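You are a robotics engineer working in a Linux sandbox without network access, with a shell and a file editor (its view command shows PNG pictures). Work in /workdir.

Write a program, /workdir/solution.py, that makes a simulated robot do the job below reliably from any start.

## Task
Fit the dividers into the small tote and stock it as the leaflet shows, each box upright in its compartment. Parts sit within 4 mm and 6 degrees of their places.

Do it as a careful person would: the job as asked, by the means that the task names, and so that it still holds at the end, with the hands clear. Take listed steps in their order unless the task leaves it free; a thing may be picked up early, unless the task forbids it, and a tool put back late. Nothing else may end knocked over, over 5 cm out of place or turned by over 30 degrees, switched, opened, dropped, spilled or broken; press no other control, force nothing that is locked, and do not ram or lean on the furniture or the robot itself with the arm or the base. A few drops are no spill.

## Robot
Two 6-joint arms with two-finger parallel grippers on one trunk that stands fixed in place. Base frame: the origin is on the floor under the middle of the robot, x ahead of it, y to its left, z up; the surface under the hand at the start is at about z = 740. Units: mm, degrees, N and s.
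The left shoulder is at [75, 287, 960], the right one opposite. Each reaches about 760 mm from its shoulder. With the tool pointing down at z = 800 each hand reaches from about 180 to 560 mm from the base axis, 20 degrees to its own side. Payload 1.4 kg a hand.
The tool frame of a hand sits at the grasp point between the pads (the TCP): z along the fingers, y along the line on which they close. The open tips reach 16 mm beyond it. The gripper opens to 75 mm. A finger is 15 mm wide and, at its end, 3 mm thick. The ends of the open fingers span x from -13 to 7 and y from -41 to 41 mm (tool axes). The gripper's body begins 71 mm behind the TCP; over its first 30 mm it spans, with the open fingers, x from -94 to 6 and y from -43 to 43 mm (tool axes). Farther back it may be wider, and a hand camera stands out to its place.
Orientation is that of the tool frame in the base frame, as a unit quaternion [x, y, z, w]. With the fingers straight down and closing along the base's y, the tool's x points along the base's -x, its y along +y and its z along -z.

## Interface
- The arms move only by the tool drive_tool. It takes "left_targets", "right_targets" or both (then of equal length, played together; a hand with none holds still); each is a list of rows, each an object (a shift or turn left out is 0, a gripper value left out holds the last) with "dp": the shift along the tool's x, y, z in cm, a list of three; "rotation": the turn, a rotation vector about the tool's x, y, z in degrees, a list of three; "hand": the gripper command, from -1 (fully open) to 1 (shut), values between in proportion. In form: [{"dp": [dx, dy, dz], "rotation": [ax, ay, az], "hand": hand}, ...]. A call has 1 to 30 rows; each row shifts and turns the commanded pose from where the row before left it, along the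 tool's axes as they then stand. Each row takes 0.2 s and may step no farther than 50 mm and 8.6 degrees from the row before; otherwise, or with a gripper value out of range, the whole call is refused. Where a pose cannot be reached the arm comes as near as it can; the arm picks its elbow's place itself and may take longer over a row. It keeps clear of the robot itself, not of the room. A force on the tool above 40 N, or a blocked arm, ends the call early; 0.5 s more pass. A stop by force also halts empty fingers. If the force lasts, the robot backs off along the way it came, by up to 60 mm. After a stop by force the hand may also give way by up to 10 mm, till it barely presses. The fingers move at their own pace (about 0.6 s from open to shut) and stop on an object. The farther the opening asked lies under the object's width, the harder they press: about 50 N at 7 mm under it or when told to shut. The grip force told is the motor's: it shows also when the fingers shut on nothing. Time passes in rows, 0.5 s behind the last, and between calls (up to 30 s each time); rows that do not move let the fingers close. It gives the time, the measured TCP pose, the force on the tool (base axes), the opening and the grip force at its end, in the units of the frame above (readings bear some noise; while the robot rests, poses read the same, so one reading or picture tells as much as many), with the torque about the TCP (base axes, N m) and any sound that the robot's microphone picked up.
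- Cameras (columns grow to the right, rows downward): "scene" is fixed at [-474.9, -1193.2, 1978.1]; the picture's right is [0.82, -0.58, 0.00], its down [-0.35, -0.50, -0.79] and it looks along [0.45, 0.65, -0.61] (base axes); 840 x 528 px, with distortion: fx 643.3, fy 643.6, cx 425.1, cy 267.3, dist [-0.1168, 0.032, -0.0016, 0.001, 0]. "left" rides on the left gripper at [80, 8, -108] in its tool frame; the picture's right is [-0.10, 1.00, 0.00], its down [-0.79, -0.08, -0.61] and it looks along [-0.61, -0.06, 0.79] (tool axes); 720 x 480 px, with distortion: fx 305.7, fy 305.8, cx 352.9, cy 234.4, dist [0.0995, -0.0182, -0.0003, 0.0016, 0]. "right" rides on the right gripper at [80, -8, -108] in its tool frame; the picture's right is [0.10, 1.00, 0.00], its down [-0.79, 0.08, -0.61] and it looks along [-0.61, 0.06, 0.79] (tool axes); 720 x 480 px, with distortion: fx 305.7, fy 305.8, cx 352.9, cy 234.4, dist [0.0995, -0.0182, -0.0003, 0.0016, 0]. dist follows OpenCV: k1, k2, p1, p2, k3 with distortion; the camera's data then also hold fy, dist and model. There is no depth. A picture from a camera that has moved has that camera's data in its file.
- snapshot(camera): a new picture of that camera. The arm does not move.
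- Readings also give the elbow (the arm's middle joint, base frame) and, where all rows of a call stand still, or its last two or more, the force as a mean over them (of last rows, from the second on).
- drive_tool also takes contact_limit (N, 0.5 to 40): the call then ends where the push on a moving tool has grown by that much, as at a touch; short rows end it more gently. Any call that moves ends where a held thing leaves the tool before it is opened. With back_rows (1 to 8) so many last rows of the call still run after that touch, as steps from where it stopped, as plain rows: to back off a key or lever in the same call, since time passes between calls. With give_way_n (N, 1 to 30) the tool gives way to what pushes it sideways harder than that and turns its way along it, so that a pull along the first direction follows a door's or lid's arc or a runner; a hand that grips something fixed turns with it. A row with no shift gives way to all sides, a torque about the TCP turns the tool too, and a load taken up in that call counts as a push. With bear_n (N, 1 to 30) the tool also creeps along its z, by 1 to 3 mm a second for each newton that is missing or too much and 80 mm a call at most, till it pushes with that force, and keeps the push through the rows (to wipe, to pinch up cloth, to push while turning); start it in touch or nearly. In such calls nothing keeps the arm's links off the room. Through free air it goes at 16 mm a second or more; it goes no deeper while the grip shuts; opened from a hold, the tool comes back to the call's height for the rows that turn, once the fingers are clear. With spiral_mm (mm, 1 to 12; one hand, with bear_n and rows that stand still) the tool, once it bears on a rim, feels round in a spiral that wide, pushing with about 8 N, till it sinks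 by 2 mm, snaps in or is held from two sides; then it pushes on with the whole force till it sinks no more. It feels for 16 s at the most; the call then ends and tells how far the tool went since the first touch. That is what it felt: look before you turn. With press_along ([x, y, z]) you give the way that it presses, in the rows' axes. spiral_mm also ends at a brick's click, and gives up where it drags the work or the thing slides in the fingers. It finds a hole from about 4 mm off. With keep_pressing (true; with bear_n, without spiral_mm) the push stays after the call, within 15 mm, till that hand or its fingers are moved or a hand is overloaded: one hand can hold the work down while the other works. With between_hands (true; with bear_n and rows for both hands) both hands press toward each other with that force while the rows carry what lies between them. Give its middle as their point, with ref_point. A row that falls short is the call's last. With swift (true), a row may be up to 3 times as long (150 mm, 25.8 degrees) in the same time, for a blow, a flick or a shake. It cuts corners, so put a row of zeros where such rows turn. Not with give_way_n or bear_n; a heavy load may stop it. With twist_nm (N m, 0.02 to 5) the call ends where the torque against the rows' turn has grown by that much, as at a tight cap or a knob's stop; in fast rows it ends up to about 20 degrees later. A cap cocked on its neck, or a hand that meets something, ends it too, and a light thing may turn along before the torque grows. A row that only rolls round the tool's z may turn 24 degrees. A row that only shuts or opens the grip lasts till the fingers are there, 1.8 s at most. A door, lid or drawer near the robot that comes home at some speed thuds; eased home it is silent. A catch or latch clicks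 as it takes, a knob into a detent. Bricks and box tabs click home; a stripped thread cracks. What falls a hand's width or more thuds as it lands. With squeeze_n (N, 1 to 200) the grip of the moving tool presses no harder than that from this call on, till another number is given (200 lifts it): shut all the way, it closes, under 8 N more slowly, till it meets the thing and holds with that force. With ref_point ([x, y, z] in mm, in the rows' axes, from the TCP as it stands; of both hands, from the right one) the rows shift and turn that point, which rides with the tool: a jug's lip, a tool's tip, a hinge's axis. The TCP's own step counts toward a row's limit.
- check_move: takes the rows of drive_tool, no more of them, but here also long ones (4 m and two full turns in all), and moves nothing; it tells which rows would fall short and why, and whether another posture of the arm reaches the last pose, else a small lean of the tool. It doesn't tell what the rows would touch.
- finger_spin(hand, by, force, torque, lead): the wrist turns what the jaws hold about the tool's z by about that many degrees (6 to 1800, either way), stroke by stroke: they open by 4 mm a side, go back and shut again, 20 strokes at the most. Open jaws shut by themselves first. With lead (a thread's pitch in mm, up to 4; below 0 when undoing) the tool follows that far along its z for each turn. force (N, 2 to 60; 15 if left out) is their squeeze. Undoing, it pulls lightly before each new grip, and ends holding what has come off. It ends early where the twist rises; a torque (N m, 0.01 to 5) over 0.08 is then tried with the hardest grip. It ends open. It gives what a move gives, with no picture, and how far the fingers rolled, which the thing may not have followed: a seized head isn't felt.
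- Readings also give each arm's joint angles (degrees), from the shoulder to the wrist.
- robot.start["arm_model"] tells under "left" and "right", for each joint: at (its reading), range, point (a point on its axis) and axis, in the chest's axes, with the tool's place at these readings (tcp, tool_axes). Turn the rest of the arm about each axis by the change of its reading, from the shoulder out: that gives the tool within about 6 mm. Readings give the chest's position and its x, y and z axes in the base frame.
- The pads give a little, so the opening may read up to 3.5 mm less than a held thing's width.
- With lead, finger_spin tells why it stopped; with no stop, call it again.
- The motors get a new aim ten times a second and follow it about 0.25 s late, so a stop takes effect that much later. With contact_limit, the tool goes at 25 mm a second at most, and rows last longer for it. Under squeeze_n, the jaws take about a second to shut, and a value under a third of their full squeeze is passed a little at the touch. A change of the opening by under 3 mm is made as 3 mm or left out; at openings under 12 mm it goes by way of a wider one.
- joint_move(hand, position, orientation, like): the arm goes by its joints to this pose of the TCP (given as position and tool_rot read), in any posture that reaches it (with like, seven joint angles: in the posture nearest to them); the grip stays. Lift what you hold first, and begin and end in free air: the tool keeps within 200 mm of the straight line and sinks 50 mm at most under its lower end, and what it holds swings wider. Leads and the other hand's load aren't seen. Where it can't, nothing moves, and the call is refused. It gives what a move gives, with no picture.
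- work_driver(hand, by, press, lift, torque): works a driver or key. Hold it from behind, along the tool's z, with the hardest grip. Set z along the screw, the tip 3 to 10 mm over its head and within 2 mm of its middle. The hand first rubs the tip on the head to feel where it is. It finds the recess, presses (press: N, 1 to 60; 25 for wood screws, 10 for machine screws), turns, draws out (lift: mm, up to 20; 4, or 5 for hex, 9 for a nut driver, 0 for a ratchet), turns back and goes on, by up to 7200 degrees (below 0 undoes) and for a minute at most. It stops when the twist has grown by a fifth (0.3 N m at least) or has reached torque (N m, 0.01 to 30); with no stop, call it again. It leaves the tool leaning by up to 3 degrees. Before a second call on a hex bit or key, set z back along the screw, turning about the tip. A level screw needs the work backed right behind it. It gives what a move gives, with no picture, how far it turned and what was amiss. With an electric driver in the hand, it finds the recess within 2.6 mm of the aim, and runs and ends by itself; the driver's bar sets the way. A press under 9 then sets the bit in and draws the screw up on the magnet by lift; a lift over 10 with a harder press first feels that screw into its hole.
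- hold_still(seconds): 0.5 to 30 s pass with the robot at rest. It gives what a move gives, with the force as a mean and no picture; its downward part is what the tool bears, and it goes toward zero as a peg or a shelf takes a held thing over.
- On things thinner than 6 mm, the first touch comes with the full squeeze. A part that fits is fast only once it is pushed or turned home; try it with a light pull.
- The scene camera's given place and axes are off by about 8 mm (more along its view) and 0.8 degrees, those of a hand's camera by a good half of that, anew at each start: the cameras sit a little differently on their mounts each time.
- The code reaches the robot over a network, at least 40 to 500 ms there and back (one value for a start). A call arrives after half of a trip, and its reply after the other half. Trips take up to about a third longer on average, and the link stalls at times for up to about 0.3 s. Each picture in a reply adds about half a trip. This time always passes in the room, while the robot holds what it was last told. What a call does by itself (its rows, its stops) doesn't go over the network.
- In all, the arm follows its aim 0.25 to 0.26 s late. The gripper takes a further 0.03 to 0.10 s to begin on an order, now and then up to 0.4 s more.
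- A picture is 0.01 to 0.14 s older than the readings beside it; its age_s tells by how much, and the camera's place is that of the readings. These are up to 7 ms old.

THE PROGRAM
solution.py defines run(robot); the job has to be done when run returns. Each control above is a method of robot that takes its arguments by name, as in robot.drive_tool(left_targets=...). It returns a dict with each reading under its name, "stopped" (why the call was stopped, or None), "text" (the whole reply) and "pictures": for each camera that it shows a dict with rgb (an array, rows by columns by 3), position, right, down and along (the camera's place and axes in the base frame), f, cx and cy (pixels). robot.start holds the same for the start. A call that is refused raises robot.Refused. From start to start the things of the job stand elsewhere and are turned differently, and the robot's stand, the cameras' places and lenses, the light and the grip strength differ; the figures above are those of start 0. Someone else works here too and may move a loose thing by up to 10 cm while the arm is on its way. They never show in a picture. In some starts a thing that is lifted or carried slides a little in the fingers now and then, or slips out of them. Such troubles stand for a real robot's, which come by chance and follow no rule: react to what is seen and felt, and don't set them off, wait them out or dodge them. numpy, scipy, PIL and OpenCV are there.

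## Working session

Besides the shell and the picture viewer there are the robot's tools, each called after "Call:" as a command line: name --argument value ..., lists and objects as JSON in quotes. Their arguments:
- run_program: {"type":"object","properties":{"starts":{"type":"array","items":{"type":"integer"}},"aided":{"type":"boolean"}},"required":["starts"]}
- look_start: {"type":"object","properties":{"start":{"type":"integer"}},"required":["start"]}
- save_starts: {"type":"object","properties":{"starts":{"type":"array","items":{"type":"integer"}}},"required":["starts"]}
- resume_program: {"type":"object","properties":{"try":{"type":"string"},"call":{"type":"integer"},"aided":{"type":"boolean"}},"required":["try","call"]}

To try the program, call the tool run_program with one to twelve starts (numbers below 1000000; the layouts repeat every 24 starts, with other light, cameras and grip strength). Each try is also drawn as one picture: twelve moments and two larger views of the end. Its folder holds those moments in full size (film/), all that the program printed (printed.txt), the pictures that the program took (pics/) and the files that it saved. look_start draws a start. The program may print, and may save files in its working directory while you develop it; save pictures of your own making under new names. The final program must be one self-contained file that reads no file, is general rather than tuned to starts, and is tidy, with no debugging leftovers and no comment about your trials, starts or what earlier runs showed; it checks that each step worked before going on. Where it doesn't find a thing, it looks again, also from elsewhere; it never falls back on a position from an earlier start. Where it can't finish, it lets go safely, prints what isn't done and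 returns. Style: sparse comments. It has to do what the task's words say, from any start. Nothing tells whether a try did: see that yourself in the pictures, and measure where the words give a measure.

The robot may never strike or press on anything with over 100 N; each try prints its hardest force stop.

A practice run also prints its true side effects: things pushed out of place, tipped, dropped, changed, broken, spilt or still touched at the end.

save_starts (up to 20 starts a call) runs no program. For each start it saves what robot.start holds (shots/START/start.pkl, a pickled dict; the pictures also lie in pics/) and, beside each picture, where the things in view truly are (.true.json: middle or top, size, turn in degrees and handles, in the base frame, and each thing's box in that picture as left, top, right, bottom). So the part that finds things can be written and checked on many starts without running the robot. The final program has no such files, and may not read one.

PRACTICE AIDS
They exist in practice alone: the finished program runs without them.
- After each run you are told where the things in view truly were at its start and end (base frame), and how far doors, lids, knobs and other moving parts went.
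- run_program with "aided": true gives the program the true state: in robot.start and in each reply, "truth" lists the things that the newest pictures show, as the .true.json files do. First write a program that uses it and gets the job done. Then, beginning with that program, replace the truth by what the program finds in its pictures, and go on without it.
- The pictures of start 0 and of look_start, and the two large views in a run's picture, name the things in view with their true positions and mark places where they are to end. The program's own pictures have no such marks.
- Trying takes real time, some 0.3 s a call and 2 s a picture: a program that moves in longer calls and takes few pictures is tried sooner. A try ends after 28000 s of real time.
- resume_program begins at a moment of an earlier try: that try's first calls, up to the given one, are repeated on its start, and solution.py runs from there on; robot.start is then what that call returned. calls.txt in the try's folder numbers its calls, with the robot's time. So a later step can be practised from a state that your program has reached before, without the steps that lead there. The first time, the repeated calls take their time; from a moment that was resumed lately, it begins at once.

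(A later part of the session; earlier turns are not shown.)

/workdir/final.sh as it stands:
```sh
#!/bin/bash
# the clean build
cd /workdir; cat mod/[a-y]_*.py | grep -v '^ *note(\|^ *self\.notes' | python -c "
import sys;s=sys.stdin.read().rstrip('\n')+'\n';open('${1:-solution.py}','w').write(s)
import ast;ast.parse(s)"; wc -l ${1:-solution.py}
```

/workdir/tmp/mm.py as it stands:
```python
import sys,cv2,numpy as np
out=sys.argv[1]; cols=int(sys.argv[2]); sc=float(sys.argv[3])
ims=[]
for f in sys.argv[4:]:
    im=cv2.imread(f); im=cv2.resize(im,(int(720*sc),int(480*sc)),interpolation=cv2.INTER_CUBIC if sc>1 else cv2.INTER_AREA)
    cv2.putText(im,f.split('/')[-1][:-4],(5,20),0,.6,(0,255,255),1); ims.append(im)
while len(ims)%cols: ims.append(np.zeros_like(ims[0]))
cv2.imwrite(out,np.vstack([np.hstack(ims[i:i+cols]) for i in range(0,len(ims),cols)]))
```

```bash
cd /workdir; python tmp/fin.py $(cd runs; ls -d 038*); for d in runs/038*; do echo $d; grep -h "DRAG\|dragged\|MISHAP\|RETRY\|BUG\|HANDOVER" $d/log.txt | cut -c1-170; grep -h "MOVE" $d/log.txt | head -3 | cut -c1-200; done
```

```text
168 RET0 MIS1 COR1 for0 REF0 SOU0 | gr ?(1.0,1.1)
192 RET0 MIS0 COR1 for0 REF0 SOU0 | gr ?(0.2,0.8)
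216 RET1 MIS1 COR0 for0 REF0 SOU0 | gr ?(0.0,0.7)
217 RET0 MIS0 COR2 for0 REF0 SOU0 | gr ?(0.0,1.5)
223 RET0 MIS0 COR0 for0 REF0 SOU0 | gr ?(-0.6,0.1)
228 RET1 MIS0 COR3 for0 REF0 SOU0 | gr ?(-1.0,-0.1)
239 RET0 MIS0 COR1 for0 REF0 SOU0 | gr ?(0.3,-0.4)
240 RET0 MIS0 COR0 for0 REF0 SOU0 | gr ?(-0.0,0.2)
runs/038_start168
[ 10] DRAG long right 5.44 [   3.   -0.   23. -180.    0.    0.] [244.44 -18.91 776.01]
[ 13] dragged [-13.14  10.63   0.    -0.     0.    -8.98] [-13.17  14.05   0.    -0.    -0.    -8.8 ]
[ 15] MISHAP the long divider is not where it was 
[ 14] MOVE long right 7.33 [  67.      0.     23.81   -0.   -170.     -0.  ] [195.84 -11.84 776.01   0.03   0.02  82.27] [488.02 -37.42 773.97] False
[ 16] MOVE long right 8.29 [  67.      0.     23.81   -0.   -170.     -0.  ] [193.94 -25.15 776.     0.04   0.02  82.3 ] [488.37 -37.28 773.97] False
[ 40] MOVE long right 0.26 [   3.     -0.     23.81 -179.32    0.     15.69] [239.25 -19.11 776.01   0.02   0.02 -98.28] [423.06 -38.29 774.03] False
runs/038_start192
[ 22] DRAG long right 1.62 [ -3.   0.  23.   0. 180.   0.] [253.11 -36.53 776.  ]
[ 25] dragged [ -6.24 -18.99  -0.     0.     0.     4.85] [ -4.96 -23.39   0.     0.    -0.     4.76]
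[ 13] MOVE red left 7.52 [  0.   0.  39.   0. 180.   0.] [294.22 -70.91 786.01  -0.01  -0.04   9.51] [260. 205. 786.] False
[ 26] MOVE long right 7.59 [  31.     -0.     24.15 -177.27    0.     31.26] [202.19 -41.61 776.    -0.01   0.01 -85.07] [487.63 -37.8  774.05] False
[ 50] MOVE long right 0.26 [ -3.     0.    23.81   0.   170.     0.  ] [246.88 -37.83 776.     0.02   0.01  94.97] [421.78 -38.13 774.05] False
runs/038_start216
[ 13] DRAG long right 3.07 [ -3.   0.  23.   0. 180.   0.] [255.16  -5.96 776.  ]
[ 16] dragged [ 24.17 -16.69   0.     0.     0.   -12.9 ] [ 23.91 -20.33   0.     0.    -0.   -12.93]
[197] MISHAP the red box is not seen at its place 
[205] RETRY <run_path>.Mishap: the red box does not go down to its place
[ 17] MOVE long right 3.95 [-25.     0.    23.81 179.32  -0.    15.69] [ 206.69    5.48  775.98   -0.02    0.03 -101.73] [492.61 -33.93 774.04] False
[ 41] MOVE long right 0.26 [ -3.     0.    23.81   0.   170.     0.  ] [249.8   -5.14 776.    -0.    -0.    77.86] [427.56 -35.04 774.1 ] False
[ 65] MOVE short right 8.81 [  65.     -0.     23.59 -170.7     0.     57.11] [359.58 256.68 776.02   0.03   0.02 -81.64] [ 461.27 -108.68  774.04] False
runs/038_start217
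[ 63] DRAG short left 2.59 [ -2.   0.  23.   0. 180.   0.] [478.89 400.64 776.  ]
[ 66] dragged [  7.25  24.53   0.    -0.     0.   -13.5 ] [  7.58  27.33   0.     0.     0.   -13.56]
[ 11] MOVE long left 9.56 [-38.    0.   22.1   0.  129.    0. ] [361.88 -30.11 776.    -0.02   0.01 -93.14] [568.57  63.89 773.94] False
[ 37] MOVE long left 2.26 [   3.     -0.     23.99 -173.87    0.     46.59] [317.85 -28.19 776.01  -0.01   0.06  86.85] [503.78  59.55 773.98] False
[ 67] MOVE short left 4.04 [ -9.     0.    23.59   0.   143.     0.  ] [482.45 399.93 776.     0.02  -0.01  77.07] [539.66 -13.19 774.02] False
runs/038_start223
[ 56] DRAG short left 3.28 [ -2.   0.  23.   0. 180.   0.] [477.52 187.31 775.99]
[ 59] dragged [ 19.41   3.42   0.    -0.    -0.   -15.04] [ 18.87   5.81   0.     0.01  -0.03 -15.41]
[ 10] MOVE long right 0.26 [   3.     -0.     23.81 -179.32    0.     15.69] [ 287.94 -182.6   776.     -0.01    0.01  -77.47] [ 487.29 -139.97  773.98] False
[ 34] MOVE long right 0.01 [ -3.   0.  23.   0. 180.   0.] [ 244.71 -192.36  776.     -0.04    0.04  -77.39] [ 421.43 -136.64  774.05] False
[ 60] MOVE short right 7.71 [-58.     0.    23.59   0.   143.     0.  ] [517.27 163.58 775.96   0.    -0.03  58.31] [ 450.74 -212.27  774.06] False
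runs/038_start228
[ 56] DRAG short left 6.95 [ -2.   0.  23.   0. 180.   0.] [504.81 173.01 775.95]
[ 61] dragged [-34.28  25.52   0.    -0.     0.    20.55] [-34.07  29.02  -0.01   0.     0.01  20.37]
[ 66] HANDOVER [40.7  30.   80.1  32.95 67.99 87.02] [-58.     0.    24.15   0.   160.     0.  ]
[111] RETRY <run_path>.Mishap: the short divider does not go into its slots
[ 10] MOVE long left 21.07 [-108.      0.     23.59    0.    143.      0.  ] [ 273.54 -119.57  776.01   -0.      0.01  -87.94] [557.97 -90.51 773.96] False
[ 34] MOVE long right 0.02 [  -4.    0.   23. -180.    0.    0.] [ 318.29 -119.38  776.08   -0.09   -0.03  -88.13] [ 493.17 -100.29  773.91] False
[ 62] MOVE short left 24.54 [  40.      0.     23.35   -0.   -140.     -0.  ] [553.34 180.14 775.97  -0.    -0.03  99.82] [ 535.85 -168.86  773.96] True
runs/038_start239
[ 11] DRAG long right 1.39 [   3.   -0.   23. -180.    0.    0.] [247.86  39.29 775.99]
[ 14] dragged [ 0.35 19.28  0.   -0.   -0.    8.12] [-1.05 22.25  0.    0.   -0.    7.94]
[ 15] MOVE long left 3.5 [ 46.     0.    23.81   0.   170.     0.  ] [198.32  27.08 776.    -0.     0.01 -78.14] [365.23  19.59 774.02] False
[ 41] MOVE long left 0.49 [-10.     0.    23.81   0.   170.     0.  ] [240.95  36.51 776.1   -0.08   0.12 -78.05] [430.08  25.22 774.03] False
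[ 67] MOVE short left 1.65 [ -9.     0.    24.15   0.   160.     0.  ] [470.37 349.34 775.96   0.03   0.01 -56.44] [404.08 -51.93 774.03] False
runs/038_start240
[ 31] DRAG long right 1.94 [   3.   -0.   23. -180.    0.    0.] [263.79 -42.87 775.99]
[ 34] dragged [14.01 24.01 -0.   -0.   -0.    7.48] [12.88 28.61 -0.   -0.    0.    7.38]
[ 19] MOVE red left 7.76 [  0.   0.  39.   0. 180.   0.] [299.13 -69.   786.03  -0.01   0.02 -80.28] [245. 250. 786.] False
[ 35] MOVE long right 2.77 [  24.     -0.     24.15 -177.27    0.     31.26] [214.63 -49.73 776.01  -0.03   0.03 -82.31] [492.15 -35.9  773.98] False
[ 57] MOVE long right 0.26 [   3.     -0.     23.81 -179.32    0.     15.69] [255.28 -44.63 776.    -0.02   0.02 -82.18] [426.85 -36.13 774.  ] False
```

```bash
cd /workdir; ./final.sh; python tmp/unused.py solution.py; cp -r mod src/mod_v16; cp solution.py src/final_v16.py; awk 'length>120' solution.py | wc -l; grep -n "note(\|notes\|_tb" solution.py | head; md5sum solution.py
```

```text
2396 solution.py
unused def run
attrs never read set()
globals used once ['run']
0
33c953b9253068c73946fdf319b90d75  solution.py
```

Call:
run_program --starts '[248,249,250,251,252,253,254,255]'

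```text
start 248: the program ran to its end; ended at 2637 s after 941 calls; force stops 0; side effects: none; picture: runs/039_start248/film.png
truly, at the start (base frame, mm): small tote middle [575.0, 45.0, 775.0], turned -78.0 degrees; long divider middle [340.0, 16.0, 776.0], turned -96.0 degrees; long divider middle [384.0, 11.0, 776.0], turned -96.0 degrees; short divider middle [474.0, 342.0, 776.0], turned -93.0 degrees; short divider middle [518.0, 340.0, 776.0], turned -93.0 degrees; short divider middle [562.0, 338.0, 776.0], turned -93.0 degrees; candle bulb box middle [316.0, -274.0, 788.0], turned -165.0 degrees; candle bulb box middle [652.0, 377.0, 788.0], turned 176.0 degrees; gauze box middle [480.0, -265.0, 787.0], turned -157.0 degrees; loose tea box middle [340.0, -384.0, 786.0], turned -92.0 degrees; hand cream box middle [671.0, -185.0, 784.0], turned 143.0 degrees; ear plug box middle [570.0, -274.0, 783.0], turned 140.0 degrees; loose tea box middle [362.0, 255.0, 786.0], turned -74.0 degrees; hand cream box middle [686.0, -364.0, 784.0], turned -140.0 degrees; ear plug box middle [397.0, -189.0, 783.0], turned -108.0 degrees; small battery box middle [792.0, -348.0, 782.0], turned 179.0 degrees
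truly, at the end (base frame, mm): small tote middle [574.0, 44.0, 775.0], turned -78.0 degrees; long divider middle [606.0, 51.0, 774.0], turned -78.0 degrees; long divider middle [542.0, 36.0, 774.0], turned -78.0 degrees; short divider middle [574.0, 43.0, 774.0], turned -167.0 degrees; short divider middle [558.0, 116.0, 774.0], turned -168.0 degrees; short divider middle [590.0, -29.0, 774.0], turned -167.0 degrees; candle bulb box middle [630.0, 94.0, 792.0], turned -78.0 degrees; candle bulb box middle [613.0, 166.0, 792.0], turned -168.0 degrees; gauze box middle [647.0, 21.0, 791.0], turned -77.0 degrees; loose tea box middle [661.0, -52.0, 790.0], turned -77.0 degrees; hand cream box middle [486.0, 137.0, 788.0], turned 102.0 degrees; ear plug box middle [502.0, 66.0, 787.0], turned -167.0 degrees; loose tea box middle [596.0, -66.0, 790.0], turned -168.0 degrees; hand cream box middle [550.0, 152.0, 788.0], turned -168.0 degrees; ear plug box middle [566.0, 81.0, 787.0], turned -77.0 degrees; small battery box middle [535.0, -79.0, 786.0], turned -167.0 degrees
the green box does not go down to its place
right arm: stopped in row 7 (right hand): the held thing left the tool; the commanded pose is now the measured one
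the green box does not go down to its place
The tote is divided and stocked.

start 249: the program ran to its end; ended at 1744 s after 620 calls; force stops 0; side effects: none; picture: runs/039_start249/film.png
truly, at the start (base frame, mm): small tote middle [496.0, -121.0, 775.0], turned -89.0 degrees; long divider middle [300.0, -51.0, 776.0], turned -89.0 degrees; long divider middle [344.0, -50.0, 776.0], turned -89.0 degrees; short divider middle [527.0, 206.0, 776.0], turned -82.0 degrees; short divider middle [571.0, 212.0, 776.0], turned -82.0 degrees; short divider middle [614.0, 218.0, 776.0], turned -82.0 degrees; candle bulb box middle [473.0, -489.0, 788.0], turned -141.0 degrees; candle bulb box middle [437.0, 221.0, 788.0], turned -126.0 degrees; gauze box middle [376.0, -369.0, 787.0], turned 31.0 degrees; loose tea box middle [638.0, -601.0, 786.0], turned 95.0 degrees; hand cream box middle [510.0, -575.0, 784.0], turned -10.0 degrees; ear plug box middle [597.0, -373.0, 783.0], turned 108.0 degrees; loose tea box middle [292.0, 238.0, 786.0], turned -149.0 degrees; hand cream box middle [285.0, -347.0, 784.0], turned -55.0 degrees; ear plug box middle [683.0, -529.0, 783.0], turned -95.0 degrees; small battery box middle [496.0, -362.0, 782.0], turned -84.0 degrees
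truly, at the end (base frame, mm): small tote middle [497.0, -121.0, 775.0], turned -89.0 degrees; long divider middle [530.0, -121.0, 774.0], turned 91.0 degrees; long divider middle [464.0, -122.0, 774.0], turned 91.0 degrees; short divider middle [497.0, -121.0, 774.0], turned 1.0 degrees; short divider middle [496.0, -47.0, 774.0], turned 1.0 degrees; short divider middle [498.0, -195.0, 774.0], turned -179.0 degrees; candle bulb box middle [562.0, -82.0, 792.0], turned -90.0 degrees; candle bulb box middle [561.0, -9.0, 792.0], turned -89.0 degrees; gauze box middle [564.0, -156.0, 791.0], turned 1.0 degrees; loose tea box middle [498.0, -232.0, 790.0], turned 91.0 degrees; hand cream box middle [430.0, -10.0, 788.0], turned -179.0 degrees; ear plug box middle [495.0, -83.0, 787.0], turned 91.0 degrees; loose tea box middle [564.0, -231.0, 790.0], turned 91.0 degrees; hand cream box middle [495.0, -10.0, 788.0], turned 1.0 degrees; ear plug box middle [431.0, -85.0, 787.0], turned -89.0 degrees; small battery box middle [434.0, -232.0, 786.0], turned 1.0 degrees
The tote is divided and stocked.

start 250: the program ran to its end; ended at 1952 s after 658 calls; force stops 0; side effects: none; picture: runs/039_start250/film.png
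truly, at the start (base frame, mm): small tote middle [462.0, 46.0, 775.0], turned -95.0 degrees; long divider middle [266.0, 15.0, 776.0], turned -90.0 degrees; long divider middle [310.0, 15.0, 776.0], turned -90.0 degrees; short divider middle [442.0, 325.0, 776.0], turned -92.0 degrees; short divider middle [486.0, 323.0, 776.0], turned -92.0 degrees; short divider middle [530.0, 321.0, 776.0], turned -92.0 degrees; candle bulb box middle [361.0, -264.0, 788.0], turned 62.0 degrees; candle bulb box middle [270.0, 242.0, 788.0], turned 158.0 degrees; gauze box middle [590.0, -262.0, 787.0], turned 31.0 degrees; loose tea box middle [406.0, -501.0, 786.0], turned -153.0 degrees; hand cream box middle [530.0, -403.0, 784.0], turned 53.0 degrees; ear plug box middle [252.0, -326.0, 783.0], turned -126.0 degrees; loose tea box middle [331.0, 331.0, 786.0], turned -58.0 degrees; hand cream box middle [499.0, -178.0, 784.0], turned -26.0 degrees; ear plug box middle [272.0, -206.0, 783.0], turned 101.0 degrees; small battery box middle [342.0, -372.0, 782.0], turned -126.0 degrees
truly, at the end (base frame, mm): small tote middle [462.0, 46.0, 775.0], turned -96.0 degrees; long divider middle [495.0, 43.0, 774.0], turned 84.0 degrees; long divider middle [430.0, 49.0, 774.0], turned -96.0 degrees; short divider middle [462.0, 46.0, 774.0], turned 174.0 degrees; short divider middle [470.0, 120.0, 774.0], turned 174.0 degrees; short divider middle [455.0, -28.0, 774.0], turned 174.0 degrees; candle bulb box middle [531.0, 76.0, 792.0], turned 85.0 degrees; candle bulb box middle [539.0, 149.0, 792.0], turned 85.0 degrees; gauze box middle [523.0, 2.0, 791.0], turned 85.0 degrees; loose tea box middle [516.0, -71.0, 790.0], turned -96.0 degrees; hand cream box middle [473.0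, 156.0, 788.0], turned 84.0 degrees; ear plug box middle [399.0, 88.0, 787.0], turned 174.0 degrees; loose tea box middle [452.0, -65.0, 790.0], turned -5.0 degrees; hand cream box middle [406.0, 163.0, 788.0], turned 174.0 degrees; ear plug box middle [467.0, 83.0, 787.0], turned 174.0 degrees; small battery box middle [393.0, 15.0, 786.0], turned 175.0 degrees
The tote is divided and stocked.

start 251: the program ran to its end; ended at 1915 s after 617 calls; force stops 0; side effects: none; picture: runs/039_start251/film.png
truly, at the start (base frame, mm): small tote middle [515.0, -88.0, 775.0], turned -81.0 degrees; long divider middle [272.0, -15.0, 776.0], turned -89.0 degrees; long divider middle [316.0, -14.0, 776.0], turned -89.0 degrees; short divider middle [440.0, 244.0, 776.0], turned -98.0 degrees; short divider middle [484.0, 238.0, 776.0], turned -98.0 degrees; short divider middle [527.0, 232.0, 776.0], turned -98.0 degrees; candle bulb box middle [569.0, -582.0, 788.0], turned -27.0 degrees; candle bulb box middle [596.0, 266.0, 788.0], turned 92.0 degrees; gauze box middle [782.0, -327.0, 787.0], turned -71.0 degrees; loose tea box middle [448.0, -302.0, 786.0], turned 97.0 degrees; hand cream box middle [581.0, -311.0, 784.0], turned -40.0 degrees; ear plug box middle [362.0, -463.0, 783.0], turned 21.0 degrees; loose tea box middle [344.0, 242.0, 786.0], turned -86.0 degrees; hand cream box middle [318.0, -378.0, 784.0], turned -121.0 degrees; ear plug box middle [559.0, -413.0, 783.0], turned 16.0 degrees; small battery box middle [737.0, -438.0, 782.0], turned 16.0 degrees
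truly, at the end (base frame, mm): small tote middle [515.0, -89.0, 775.0], turned -81.0 degrees; long divider middle [483.0, -94.0, 774.0], turned 99.0 degrees; long divider middle [548.0, -83.0, 774.0], turned -81.0 degrees; short divider middle [528.0, -162.0, 774.0], turned -171.0 degrees; short divider middle [515.0, -89.0, 774.0], turned 9.0 degrees; short divider middle [504.0, -16.0, 774.0], turned -171.0 degrees; candle bulb box middle [574.0, -42.0, 792.0], turned 9.0 degrees; candle bulb box middle [563.0, 31.0, 792.0], turned 99.0 degrees; gauze box middle [586.0, -115.0, 791.0], turned -81.0 degrees; loose tea box middle [597.0, -188.0, 790.0], turned -171.0 degrees; hand cream box middle [430.0, 11.0, 788.0], turned -80.0 degrees; ear plug box middle [509.0, -52.0, 787.0], turned 9.0 degrees; loose tea box middle [532.0, -199.0, 790.0], turned -171.0 degrees; hand cream box middle [497.0, 21.0, 788.0], turned -81.0 degrees; ear plug box middle [444.0, -63.0, 787.0], turned 99.0 degrees; small battery box middle [456.0, -136.0, 786.0], turned 9.0 degrees
the blue box is not where it was
The tote is divided and stocked.

start 252: the program ran to its end; ended at 1203 s after 398 calls; force stops 0; side effects: none; picture: runs/039_start252/film.png
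truly, at the start (base frame, mm): small tote middle [535.0, -99.0, 775.0], turned -82.0 degrees; long divider middle [283.0, -121.0, 776.0], turned -89.0 degrees; long divider middle [327.0, -120.0, 776.0], turned -89.0 degrees; short divider middle [552.0, 197.0, 776.0], turned -101.0 degrees; short divider middle [595.0, 188.0, 776.0], turned -101.0 degrees; short divider middle [638.0, 179.0, 776.0], turned -101.0 degrees; candle bulb box middle [391.0, -461.0, 788.0], turned 127.0 degrees; candle bulb box middle [348.0, 110.0, 788.0], turned -130.0 degrees; gauze box middle [596.0, -469.0, 787.0], turned -102.0 degrees; loose tea box middle [336.0, -563.0, 786.0], turned 27.0 degrees; hand cream box middle [575.0, -327.0, 784.0], turned 87.0 degrees; ear plug box middle [691.0, -391.0, 783.0], turned -179.0 degrees; loose tea box middle [449.0, 148.0, 786.0], turned -164.0 degrees; hand cream box middle [425.0, -323.0, 784.0], turned -102.0 degrees; ear plug box middle [299.0, -473.0, 783.0], turned -156.0 degrees; small battery box middle [553.0, -559.0, 782.0], turned 100.0 degrees
truly, at the end (base frame, mm): small tote middle [539.0, -101.0, 775.0], turned -82.0 degrees; long divider middle [572.0, -97.0, 774.0], turned -82.0 degrees; long divider middle [507.0, -105.0, 774.0], turned 98.0 degrees; short divider middle [504.0, -184.0, 854.0], turned -172.0 degrees; short divider middle [551.0, -181.0, 840.0], turned -172.0 degrees; short divider middle [544.0, -226.0, 840.0], turned -171.0 degrees; candle bulb box middle [348.0, 110.0, 788.0], turned -130.0 degrees; gauze box middle [596.0, -469.0, 787.0], turned -102.0 degrees; loose tea box middle [336.0, -563.0, 786.0], turned 27.0 degrees; hand cream box middle [575.0, -327.0, 784.0], turned 87.0 degrees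; ear plug box middle [691.0, -391.0, 783.0], turned -179.0 degrees; loose tea box middle [449.0, 148.0, 786.0], turned -164.0 degrees; hand cream box middle [425.0, -323.0, 784.0], turned -102.0 degrees; small battery box middle [553.0, -559.0, 782.0], turned 100.0 degrees; small battery box middle [290.0, -354.0, 782.0], turned -12.0 degrees; divider stand middle [544.0, -181.0, 815.0], turned -172.0 degrees
the short divider does not go into its slots
list index out of range
list index out of range
list index out of range
list index out of range
list index out of range
list index out of range
list index out of range
list index out of range
list index out of range
Not in place: long divider, long divider, short divider, short divider, short divider, blue box, blue box, pink box, red box, orange box, purple box, red box, orange box, purple box, green box, green box

start 253: the program ran to its end; ended at 1780 s after 684 calls; force stops 0; side effects: none; picture: runs/039_start253/film.png
truly, at the start (base frame, mm): small tote middle [550.0, -47.0, 775.0], turned -90.0 degrees; long divider middle [336.0, -67.0, 776.0], turned -101.0 degrees; long divider middle [379.0, -76.0, 776.0], turned -101.0 degrees; short divider middle [566.0, 290.0, 776.0], turned -116.0 degrees; short divider middle [606.0, 270.0, 776.0], turned -116.0 degrees; short divider middle [645.0, 251.0, 776.0], turned -116.0 degrees; candle bulb box middle [650.0, -350.0, 788.0], turned 160.0 degrees; candle bulb box middle [404.0, 177.0, 788.0], turned -92.0 degrees; gauze box middle [648.0, -258.0, 787.0], turned 55.0 degrees; loose tea box middle [459.0, -258.0, 786.0], turned 98.0 degrees; hand cream box middle [520.0, -412.0, 784.0], turned -76.0 degrees; ear plug box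 middle [528.0, -574.0, 783.0], turned 90.0 degrees; loose tea box middle [427.0, 268.0, 786.0], turned 72.0 degrees; hand cream box middle [395.0, -354.0, 784.0], turned 49.0 degrees; ear plug box middle [360.0, -582.0, 783.0], turned 16.0 degrees; small battery box middle [361.0, -464.0, 782.0], turned 120.0 degrees
truly, at the end (base frame, mm): small tote middle [553.0, -45.0, 775.0], turned -90.0 degrees; long divider middle [586.0, -45.0, 774.0], turned -90.0 degrees; long divider middle [520.0, -46.0, 774.0], turned -90.0 degrees; short divider middle [553.0, 29.0, 774.0], turned 180.0 degrees; short divider middle [553.0, -46.0, 774.0], turned -180.0 degrees; short divider middle [553.0, -119.0, 774.0], turned -180.0 degrees; candle bulb box middle [619.0, -7.0, 792.0], turned -180.0 degrees; candle bulb box middle [620.0, 66.0, 792.0], turned -90.0 degrees; gauze box middle [618.0, -83.0, 791.0], turned 90.0 degrees; loose tea box middle [618.0, -156.0, 790.0], turned -180.0 degrees; hand cream box middle [552.0, 66.0, 788.0], turned 0.0 degrees; ear plug box middle [553.0, -7.0, 787.0], turned -180.0 degrees; loose tea box middle [552.0, -156.0, 790.0], turned 0.0 degrees; hand cream box middle [486.0, 66.0, 788.0], turned 91.0 degrees; ear plug box middle [488.0, -7.0, 787.0], turned 0.0 degrees; small battery box middle [487.0, -156.0, 786.0], turned -180.0 degrees
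the orange box has slipped
right arm: stopped in row 1 (right hand): the held thing left the tool; the commanded pose is now the measured one
The tote is divided and stocked.

start 254: the program ran to its end; ended at 1930 s after 741 calls; force stops 0; side effects: none; picture: runs/039_start254/film.png
truly, at the start (base frame, mm): small tote middle [495.0, -90.0, 775.0], turned -85.0 degrees; long divider middle [302.0, -79.0, 776.0], turned -91.0 degrees; long divider middle [346.0, -80.0, 776.0], turned -91.0 degrees; short divider middle [467.0, 249.0, 776.0], turned -112.0 degrees; short divider middle [508.0, 233.0, 776.0], turned -112.0 degrees; short divider middle [549.0, 216.0, 776.0], turned -112.0 degrees; candle bulb box middle [523.0, -569.0, 788.0], turned 5.0 degrees; candle bulb box middle [308.0, 161.0, 788.0], turned 73.0 degrees; gauze box middle [712.0, -460.0, 787.0], turned -23.0 degrees; loose tea box middle [515.0, -358.0, 786.0], turned 89.0 degrees; hand cream box middle [674.0, -585.0, 784.0], turned -169.0 degrees; ear plug box middle [284.0, -397.0, 783.0], turned -68.0 degrees; loose tea box middle [360.0, 284.0, 786.0], turned 18.0 degrees; hand cream box middle [544.0, -452.0, 784.0], turned 94.0 degrees; ear plug box middle [354.0, -645.0, 783.0], turned -31.0 degrees; small battery box middle [500.0, -658.0, 782.0], turned 139.0 degrees
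truly, at the end (base frame, mm): small tote middle [496.0, -89.0, 775.0], turned -85.0 degrees; long divider middle [463.0, -93.0, 774.0], turned 94.0 degrees; long divider middle [529.0, -87.0, 774.0], turned 94.0 degrees; short divider middle [502.0, -164.0, 774.0], turned -175.0 degrees; short divider middle [496.0, -90.0, 774.0], turned -175.0 degrees; short divider middle [490.0, -16.0, 774.0], turned -176.0 degrees; candle bulb box middle [558.0, -47.0, 792.0], turned 94.0 degrees; candle bulb box middle [553.0, 26.0, 792.0], turned -176.0 degrees; gauze box middle [564.0, -121.0, 791.0], turned 4.0 degrees; loose tea box middle [569.0, -194.0, 790.0], turned -175.0 degrees; hand cream box middle [422.0, 16.0, 788.0], turned -176.0 degrees; ear plug box middle [428.0, -58.0, 787.0], turned 4.0 degrees; loose tea box middle [504.0, -199.0, 790.0], turned 5.0 degrees; hand cream box middle [486.0, 22.0, 788.0], turned 4.0 degrees; ear plug box middle [494.0, -53.0, 787.0], turned 5.0 degrees; small battery box middle [434.0, -131.0, 786.0], turned -175.0 degrees
right arm: stopped in row 8 (right hand): the held thing left the tool; the commanded pose is now the measured one
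right arm: stopped in row 8 (right hand): the held thing left the tool; the commanded pose is now the measured one
The tote is divided and stocked.

start 255: the program ran to its end; ended at 1523 s after 581 calls; force stops 0; side effects: none; picture: runs/039_start255/film.png
truly, at the start (base frame, mm): small tote middle [438.0, -13.0, 775.0], turned -90.0 degrees; long divider middle [220.0, -61.0, 776.0], turned -85.0 degrees; long divider middle [263.0, -57.0, 776.0], turned -85.0 degrees; short divider middle [386.0, 317.0, 776.0], turned -103.0 degrees; short divider middle [429.0, 308.0, 776.0], turned -103.0 degrees; short divider middle [472.0, 298.0, 776.0], turned -103.0 degrees; candle bulb box middle [669.0, -474.0, 788.0], turned -154.0 degrees; candle bulb box middle [294.0, 206.0, 788.0], turned 117.0 degrees; gauze box middle [244.0, -257.0, 787.0], turned 152.0 degrees; loose tea box middle [340.0, -348.0, 786.0], turned -90.0 degrees; hand cream box middle [533.0, -228.0, 784.0], turned -154.0 degrees; ear plug box middle [445.0, -299.0, 783.0], turned 31.0 degrees; loose tea box middle [691.0, 249.0, 786.0], turned 29.0 degrees; hand cream box middle [625.0, -368.0, 784.0], turned -89.0 degrees; ear plug box middle [369.0, -452.0, 783.0], turned 77.0 degrees; small battery box middle [293.0, -538.0, 782.0], turned -144.0 degrees
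truly, at the end (base frame, mm): small tote middle [438.0, -13.0, 775.0], turned -90.0 degrees; long divider middle [405.0, -13.0, 774.0], turned -90.0 degrees; long divider middle [470.0, -13.0, 774.0], turned -90.0 degrees; short divider middle [437.0, 62.0, 774.0], turned -180.0 degrees; short divider middle [437.0, -13.0, 774.0], turned -180.0 degrees; short divider middle [438.0, -88.0, 774.0], turned -180.0 degrees; candle bulb box middle [502.0, 25.0, 792.0], turned -180.0 degrees; candle bulb box middle [503.0, 98.0, 792.0], turned -180.0 degrees; gauze box middle [503.0, -50.0, 791.0], turned 90.0 degrees; loose tea box middle [503.0, -125.0, 790.0], turned 180.0 degrees; hand cream box middle [370.0, 98.0, 788.0], turned -90.0 degrees; ear plug box middle [372.0, 24.0, 787.0], turned 90.0 degrees; loose tea box middle [438.0, -125.0, 790.0], turned 1.0 degrees; hand cream box middle [438.0, 98.0, 788.0], turned 0.0 degrees; ear plug box middle [437.0, 25.0, 787.0], turned 180.0 degrees; small battery box middle [372.0, -50.0, 786.0], turned -179.0 degrees
the blue box is not seen at its place
The tote is divided and stocked.
```

```bash
cd /workdir; ls runs/039_start252/pics | grep png | tr '\n' ' '; echo; awk '{printf "%s:%s:%s ", $1,$2,substr($4,1,2)}' runs/039_start252/calls.txt
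```

```text
000_left.png 000_right.png 000_scene.png 007_right.png 009_right.png 012_right.png 015_right.png 020_left.png 022_left.png 025_left.png 027_left.png 033_right.png 038_left.png 041_left.png 043_left.png 047_left.png 049_left.png 052_right.png 057_right.png 058_left.png 061_right.png 062_left.png 066_right.png 067_left.png 072_right.png 073_left.png 076_right.png 077_left.png 079_right.png 080_left.png 084_right.png 085_left.png 090_right.png 091_left.png 095_right.png 096_left.png 100_left.png 101_right.png 108_right.png 111_right.png 113_right.png 116_right.png 121_right.png 123_left.png 127_left.png 128_right.png 130_left.png 131_right.png 133_left.png 134_right.png 137_left.png 138_right.png 140_left.png 141_right.png 143_left.png 144_right.png 147_left.png 148_right.png 152_right.png 153_left.png 160_left.png 162_left.png 165_left.png 174_left.png 177_left.png 179_left.png 183_left.png 185_left.png 187_left.png 190_left.png 194_left.png 197_right.png 199_right.png 201_right.png 209_right.png 211_right.png 213_left.png 218_left.png 219_right.png 222_left.png 223_right.png 227_left.png 228_right.png 231_left.png 232_right.png 236_left.png 237_right.png 239_right.png 242_right.png 244_left.png 249_left.png 250_right.png 253_left.png 254_right.png 258_left.png 259_right.png 262_left.png 263_right.png 266_left.png 268_right.png 270_right.png 273_right.png 275_left.png 279_left.png 280_right.png 284_left.png 285_right.png 288_left.png 289_right.png 292_left.png 293_right.png 297_left.png 298_right.png 300_right.png 304_right.png 307_left.png 309_left.png 312_left.png 314_left.png 316_left.png 323_left.png 325_left.png 328_right.png 331_right.png 333_right.png 336_right.png 344_right.png 346_right.png 348_left.png 352_left.png 356_left.png 357_right.png 360_left.png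 361_right.png 365_left.png 366_right.png 369_left.png 370_right.png 373_left.png 374_right.png 376_right.png 379_right.png 382_left.png 386_left.png 387_right.png 390_left.png 391_right.png 394_left.png 395_right.png 399_left.png 400_right.png 403_left.png 404_right.png 406_left.png 407_right.png 409_right.png 412_right.png 414_left.png 419_left.png 420_right.png 423_left.png 424_right.png 427_left.png 428_right.png 430_right.png 432_right.png 434_right.png 436_right.png 438_right.png 440_right.png 442_right.png 445_right.png 
1:5.7:jo 2:9.2:dr 3:10.6:jo 4:14.5:dr 5:14.7:sn 6:19.0:dr 7:19.1:sn 8:27.7:dr 9:27.9:sn 10:32.8:dr 11:32.9:sn 12:40.0:dr 13:45.1:dr 14:45.2:sn 15:48.7:dr 16:48.8:sn 17:52.6:dr 18:52.8:sn 19:57.6:dr 20:57.7:sn 21:92.4:dr 22:97.4:dr 23:97.5:sn 24:105.5:dr 25:106.9:dr 26:110.9:dr 27:111.0:sn 28:117.4:dr 29:117.5:sn 30:123.4:dr 31:123.5:sn 32:125.4:dr 33:127.6:dr 34:127.7:sn 35:131.7:dr 36:131.8:sn 37:137.6:dr 38:137.7:sn 39:144.1:dr 40:149.0:dr 41:153.8:dr 42:153.9:sn 43:154.8:sn 44:160.5:dr 45:160.6:sn 46:161.4:sn 47:167.4:dr 48:172.2:dr 49:172.4:sn 50:173.4:sn 51:179.2:dr 52:184.2:dr 53:189.1:dr 54:189.2:sn 55:190.1:sn 56:196.4:dr 57:196.5:sn 58:197.4:sn 59:203.6:dr 60:203.7:sn 61:204.8:sn 62:211.1:dr 63:215.9:dr 64:216.0:sn 65:216.9:sn 66:222.7:dr 67:227.5:dr 68:232.3:dr 69:232.4:sn 70:233.3:sn 71:238.7:dr 72:243.5:dr 73:243.6:sn 74:244.6:sn 75:246.4:dr 76:247.9:dr 77:249.4:dr 78:249.5:sn 79:250.3:sn 80:256.6:dr 81:257.4:jo 82:258.8:dr 83:265.6:dr 84:266.6:dr 85:266.7:sn 86:272.8:dr 87:272.9:sn 88:278.6:dr 89:278.7:sn 90:280.3:dr 91:282.6:dr 92:282.6:sn 93:290.1:dr 94:291.1:dr 95:291.9:jo 96:292.0:sn 97:298.1:dr 98:298.2:sn 99:304.3:dr 100:309.1:dr 101:309.2:sn 102:310.1:sn 103:315.8:dr 104:315.9:sn 105:316.7:sn 106:322.2:dr 107:322.3:sn 108:323.2:sn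 109:328.9:dr 110:329.0:sn 111:329.8:sn 112:335.8:dr 113:335.9:sn 114:336.9:sn 115:342.8:dr 116:342.9:sn 117:343.8:sn 118:350.1:dr 119:350.2:sn 120:351.1:sn 121:353.8:dr 122:355.4:dr 123:356.8:dr 124:356.9:sn 125:357.5:sn 126:370.2:dr 127:371.1:jo 128:372.1:dr 129:378.8:dr 130:380.0:dr 131:380.2:sn 132:388.0:dr 133:388.1:sn 134:393.7:dr 135:393.8:sn 136:395.5:dr 137:402.2:dr 138:405.8:dr 139:410.6:dr 140:411.8:dr 141:413.2:dr 142:414.4:dr 143:414.6:sn 144:418.6:dr 145:421.0:dr 146:421.3:sn 147:427.9:dr 148:428.0:sn 149:433.8:dr 150:438.6:dr 151:438.8:sn 152:445.0:dr 153:445.1:sn 154:451.2:dr 155:451.3:sn 156:453.8:dr 157:456.0:dr 158:456.1:sn 159:463.7:dr 160:464.5:jo 161:464.6:sn 162:467.6:dr 163:471.0:dr 164:471.1:sn 165:477.9:dr 166:478.2:sn 167:484.7:dr 168:484.9:sn 169:487.9:dr 170:489.1:dr 171:490.5:dr 172:491.7:dr 173:495.2:dr 174:496.1:dr 175:496.1:sn 176:502.0:dr 177:502.1:sn 178:508.4:dr 179:508.6:sn 180:519.3:dr 181:524.1:dr 182:528.9:dr 183:529.0:sn 184:532.1:sn 185:539.5:dr 186:544.3:dr 187:544.4:sn 188:547.3:sn 189:554.7:dr 190:559.5:dr 191:559.6:sn 192:562.5:sn 193:569.8:dr 194:574.6:dr 195:574.7:sn 196:577.9:sn 197:585.2:dr 198:590.0:dr 199:590.1:sn 200:593.5:sn 201:597.0:dr 202:597.1:sn 203:599.7:dr 204:600.5:jo 205:600.6:sn 206:604.9:dr 207:605.1:sn 208:613.5:dr 209:618.2:dr 210:623.0:dr 211:623.2:sn 212:626.0:sn 213:632.9:dr 214:637.7:dr 215:637.9:sn 216:640.0:sn 217:646.9:dr 218:651.7:dr 219:651.8:sn 220:653.8:sn 221:660.8:dr 222:665.7:dr 223:665.8:sn 224:668.9:sn 225:676.0:dr 226:680.8:dr 227:680.9:sn 228:683.9:sn 229:687.3:dr 230:687.5:sn 231:690.5:dr 232:691.3:jo 233:691.4:sn 234:695.1:dr 235:695.3:sn 236:703.8:dr 237:708.6:dr 238:713.4:dr 239:713.6:sn 240:716.2:sn 241:723.4:dr 242:728.2:dr 243:728.4:sn 244:730.8:sn 245:737.9:dr 246:742.7:dr 247:742.8:sn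 248:745.5:sn 249:752.5:dr 250:757.3:dr 251:757.4:sn 252:759.8:sn 253:766.7:dr 254:771.6:dr 255:771.7:sn 256:774.3:sn 257:777.5:dr 258:777.6:sn 259:783.1:dr 260:787.7:dr 261:788.5:jo 262:788.6:sn 263:792.2:dr 264:795.5:dr 265:795.6:sn 266:803.3:dr 267:803.4:sn 268:810.6:dr 269:810.7:sn 270:817.7:dr 271:817.8:sn 272:824.6:dr 273:824.7:sn 274:828.0:dr 275:829.3:dr 276:830.7:dr 277:831.9:dr 278:836.5:dr 279:837.4:dr 280:837.5:sn 281:843.7:dr 282:843.8:sn 283:846.2:dr 284:851.0:dr 285:851.1:sn 286:858.6:dr 287:858.7:sn 288:865.6:dr 289:865.7:sn 290:872.2:dr 291:877.1:dr 292:877.2:sn 293:880.0:dr 294:881.2:dr 295:882.6:dr 296:883.8:dr 297:887.9:dr 298:888.7:jo 299:889.5:dr 300:889.6:sn 301:893.5:dr 302:893.5:sn 303:901.9:dr 304:902.0:sn 305:909.2:dr 306:912.8:dr 307:912.9:sn 308:922.1:dr 309:926.9:dr 310:931.7:dr 311:931.9:sn 312:935.2:sn 313:944.2:dr 314:949.0:dr 315:949.1:sn 316:952.2:sn 317:960.6:dr 318:965.4:dr 319:965.5:sn 320:968.0:sn 321:976.2:dr 322:981.0:dr 323:981.1:sn 324:984.3:sn 325:992.6:dr 326:997.4:dr 327:997.5:sn 328:1000.8:sn 329:1005.2:dr 330:1005.3:sn 331:1009.9:dr 332:1010.6:jo 333:1010.8:sn 334:1014.7:dr 335:1014.8:sn 336:1023.3:dr 337:1028.2:dr 338:1033.0:dr 339:1033.1:sn 340:1036.4:sn 341:1044.1:dr 342:1049.0:dr 343:1049.1:sn 344:1051.7:sn 345:1059.5:dr 346:1064.4:dr 347:1064.5:sn 348:1067.2:sn 349:1075.1:dr 350:1080.0:dr 351:1080.1:sn 352:1082.5:sn 353:1090.4:dr 354:1095.3:dr 355:1095.3:sn 356:1097.9:sn 357:1106.3:dr 358:1106.4:sn 359:1109.8:sn 360:1113.8:dr 361:1113.9:sn 362:1117.9:dr 363:1118.7:jo 364:1118.8:sn 365:1122.9:dr 366:1123.0:sn 367:1132.3:dr 368:1137.1:dr 369:1141.9:dr 370:1142.1:sn 371:1145.4:sn 372:1153.3:dr 373:1158.1:dr 374:1158.2:sn 375:1161.8:sn 376:1169.5:dr 377:1174.4:dr 378:1174.5:sn 379:1176.6:sn 380:1178.6:dr 381:1178.8:sn 382:1180.9:dr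 383:1181.0:sn 384:1183.3:dr 385:1183.4:sn 386:1185.5:dr 387:1185.6:sn 388:1187.5:dr 389:1187.7:sn 390:1189.6:dr 391:1189.7:sn 392:1191.7:dr 393:1191.8:sn 394:1194.1:dr 395:1194.2:sn 396:1198.8:dr 397:1201.5:dr 398:1202.7:dr 
```

View /workdir/runs/039_start252/film.png

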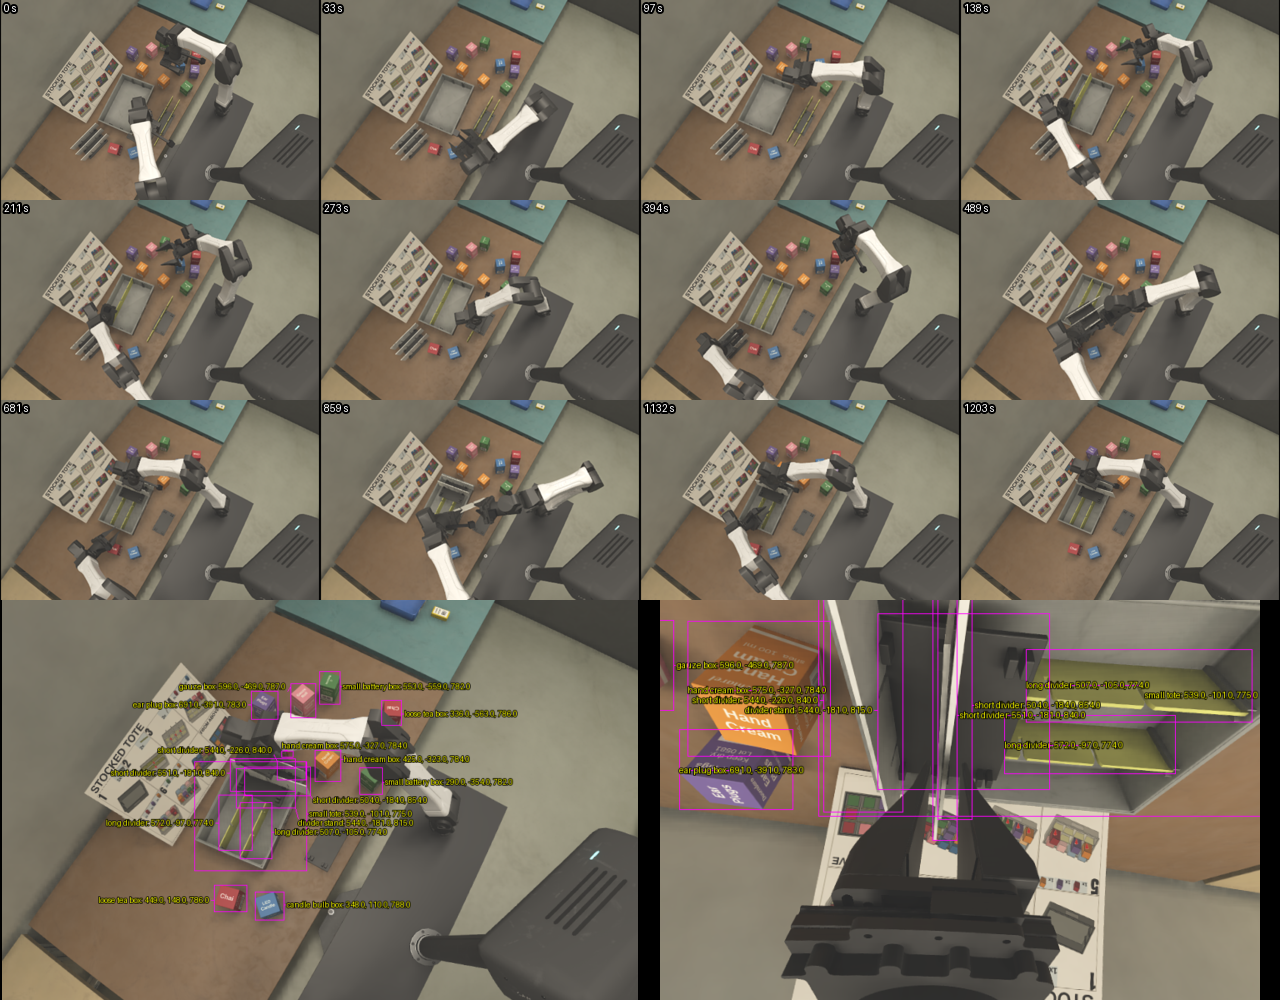

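```bash
cd /workdir; python tmp/mm.py tmp/m.png 3 0.75 runs/039_start252/pics/{160_left,165_left,174_left,177_left,179_left,183_left,185_left,187_left,190_left,194_left,197_right,201_right}.png
```

```text
(no output)
```

View /workdir/tmp/m.png

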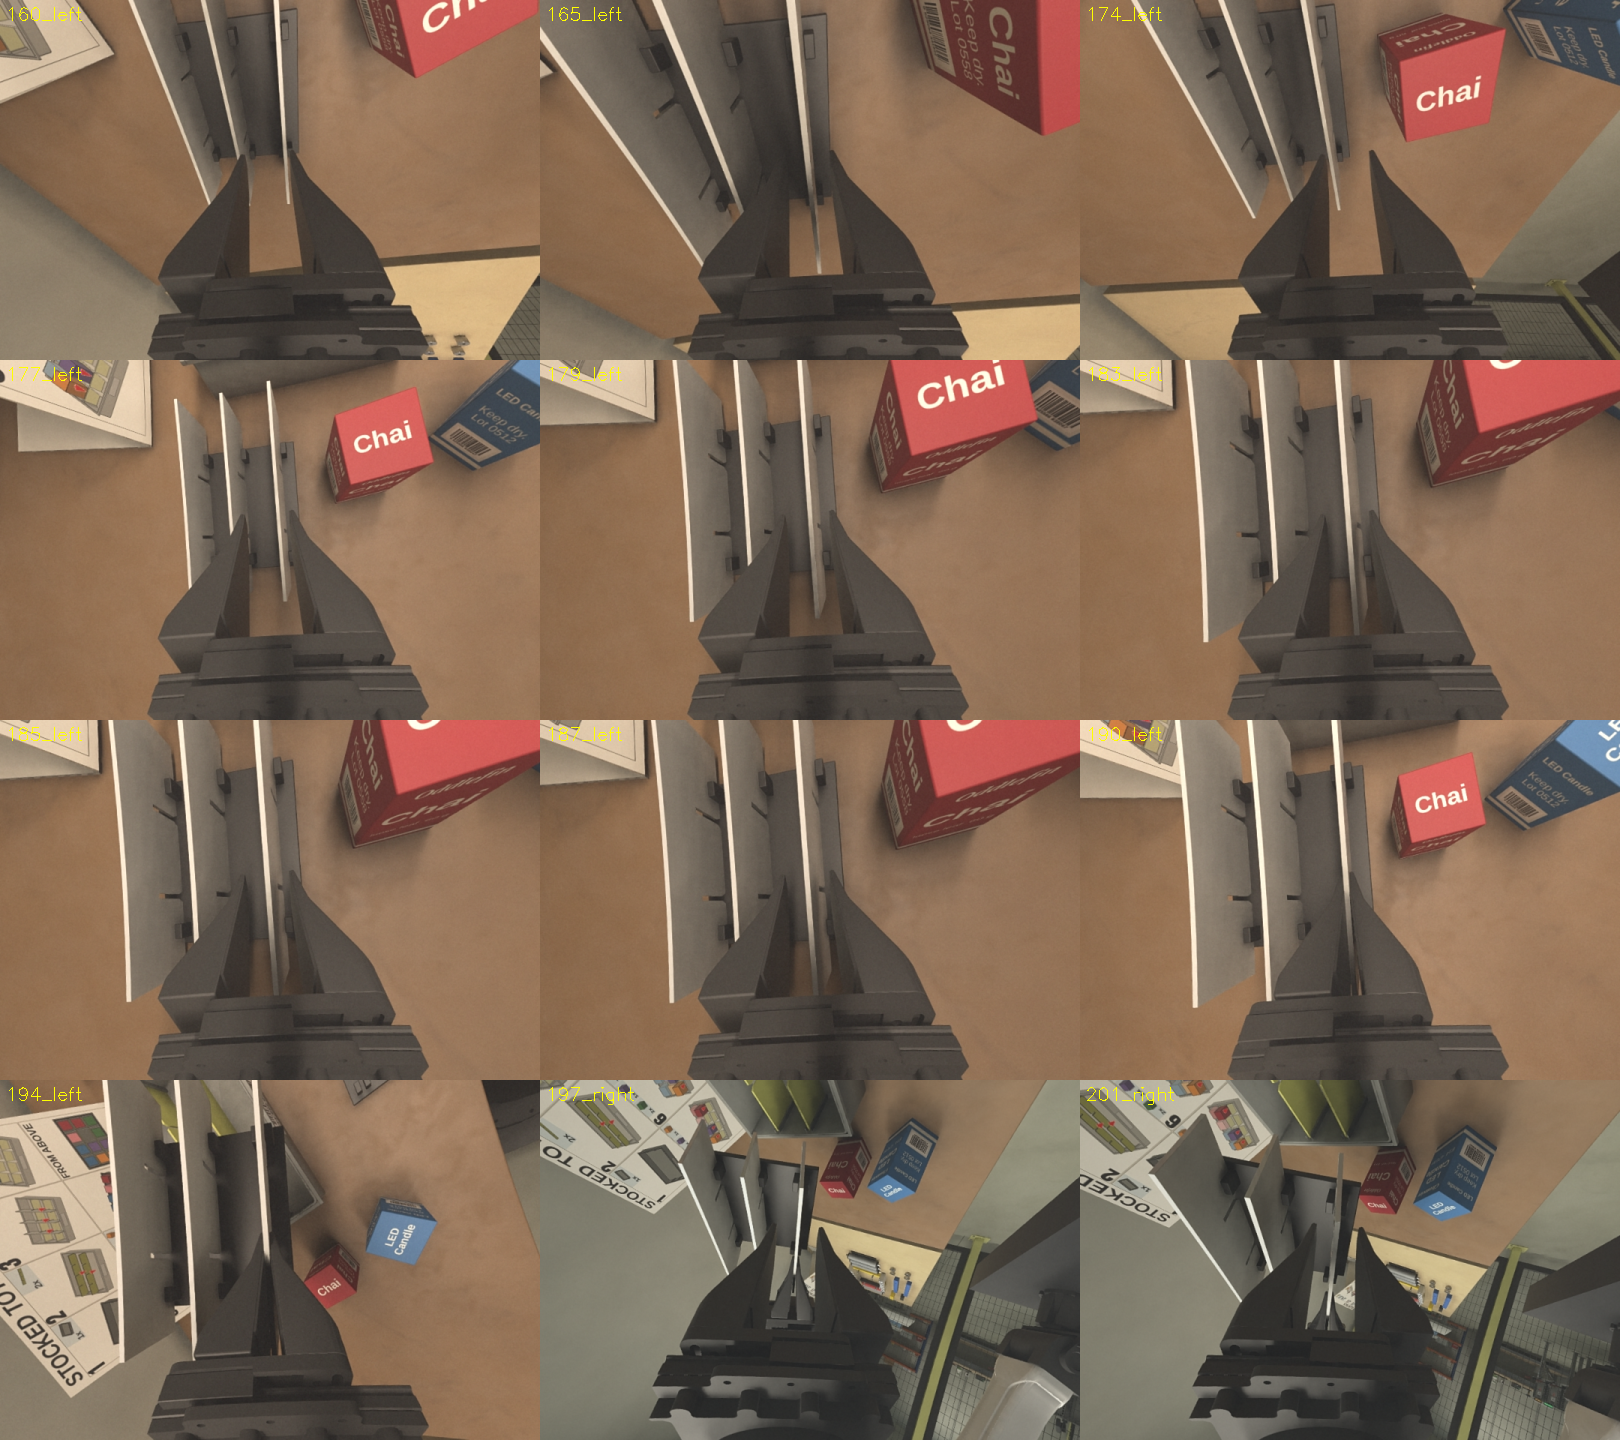

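Call:
save_starts --starts '[252]'

```text
shots/252: start.pkl, pics/000_scene.true.json, pics/000_right.true.json, pics/000_left.true.json
```

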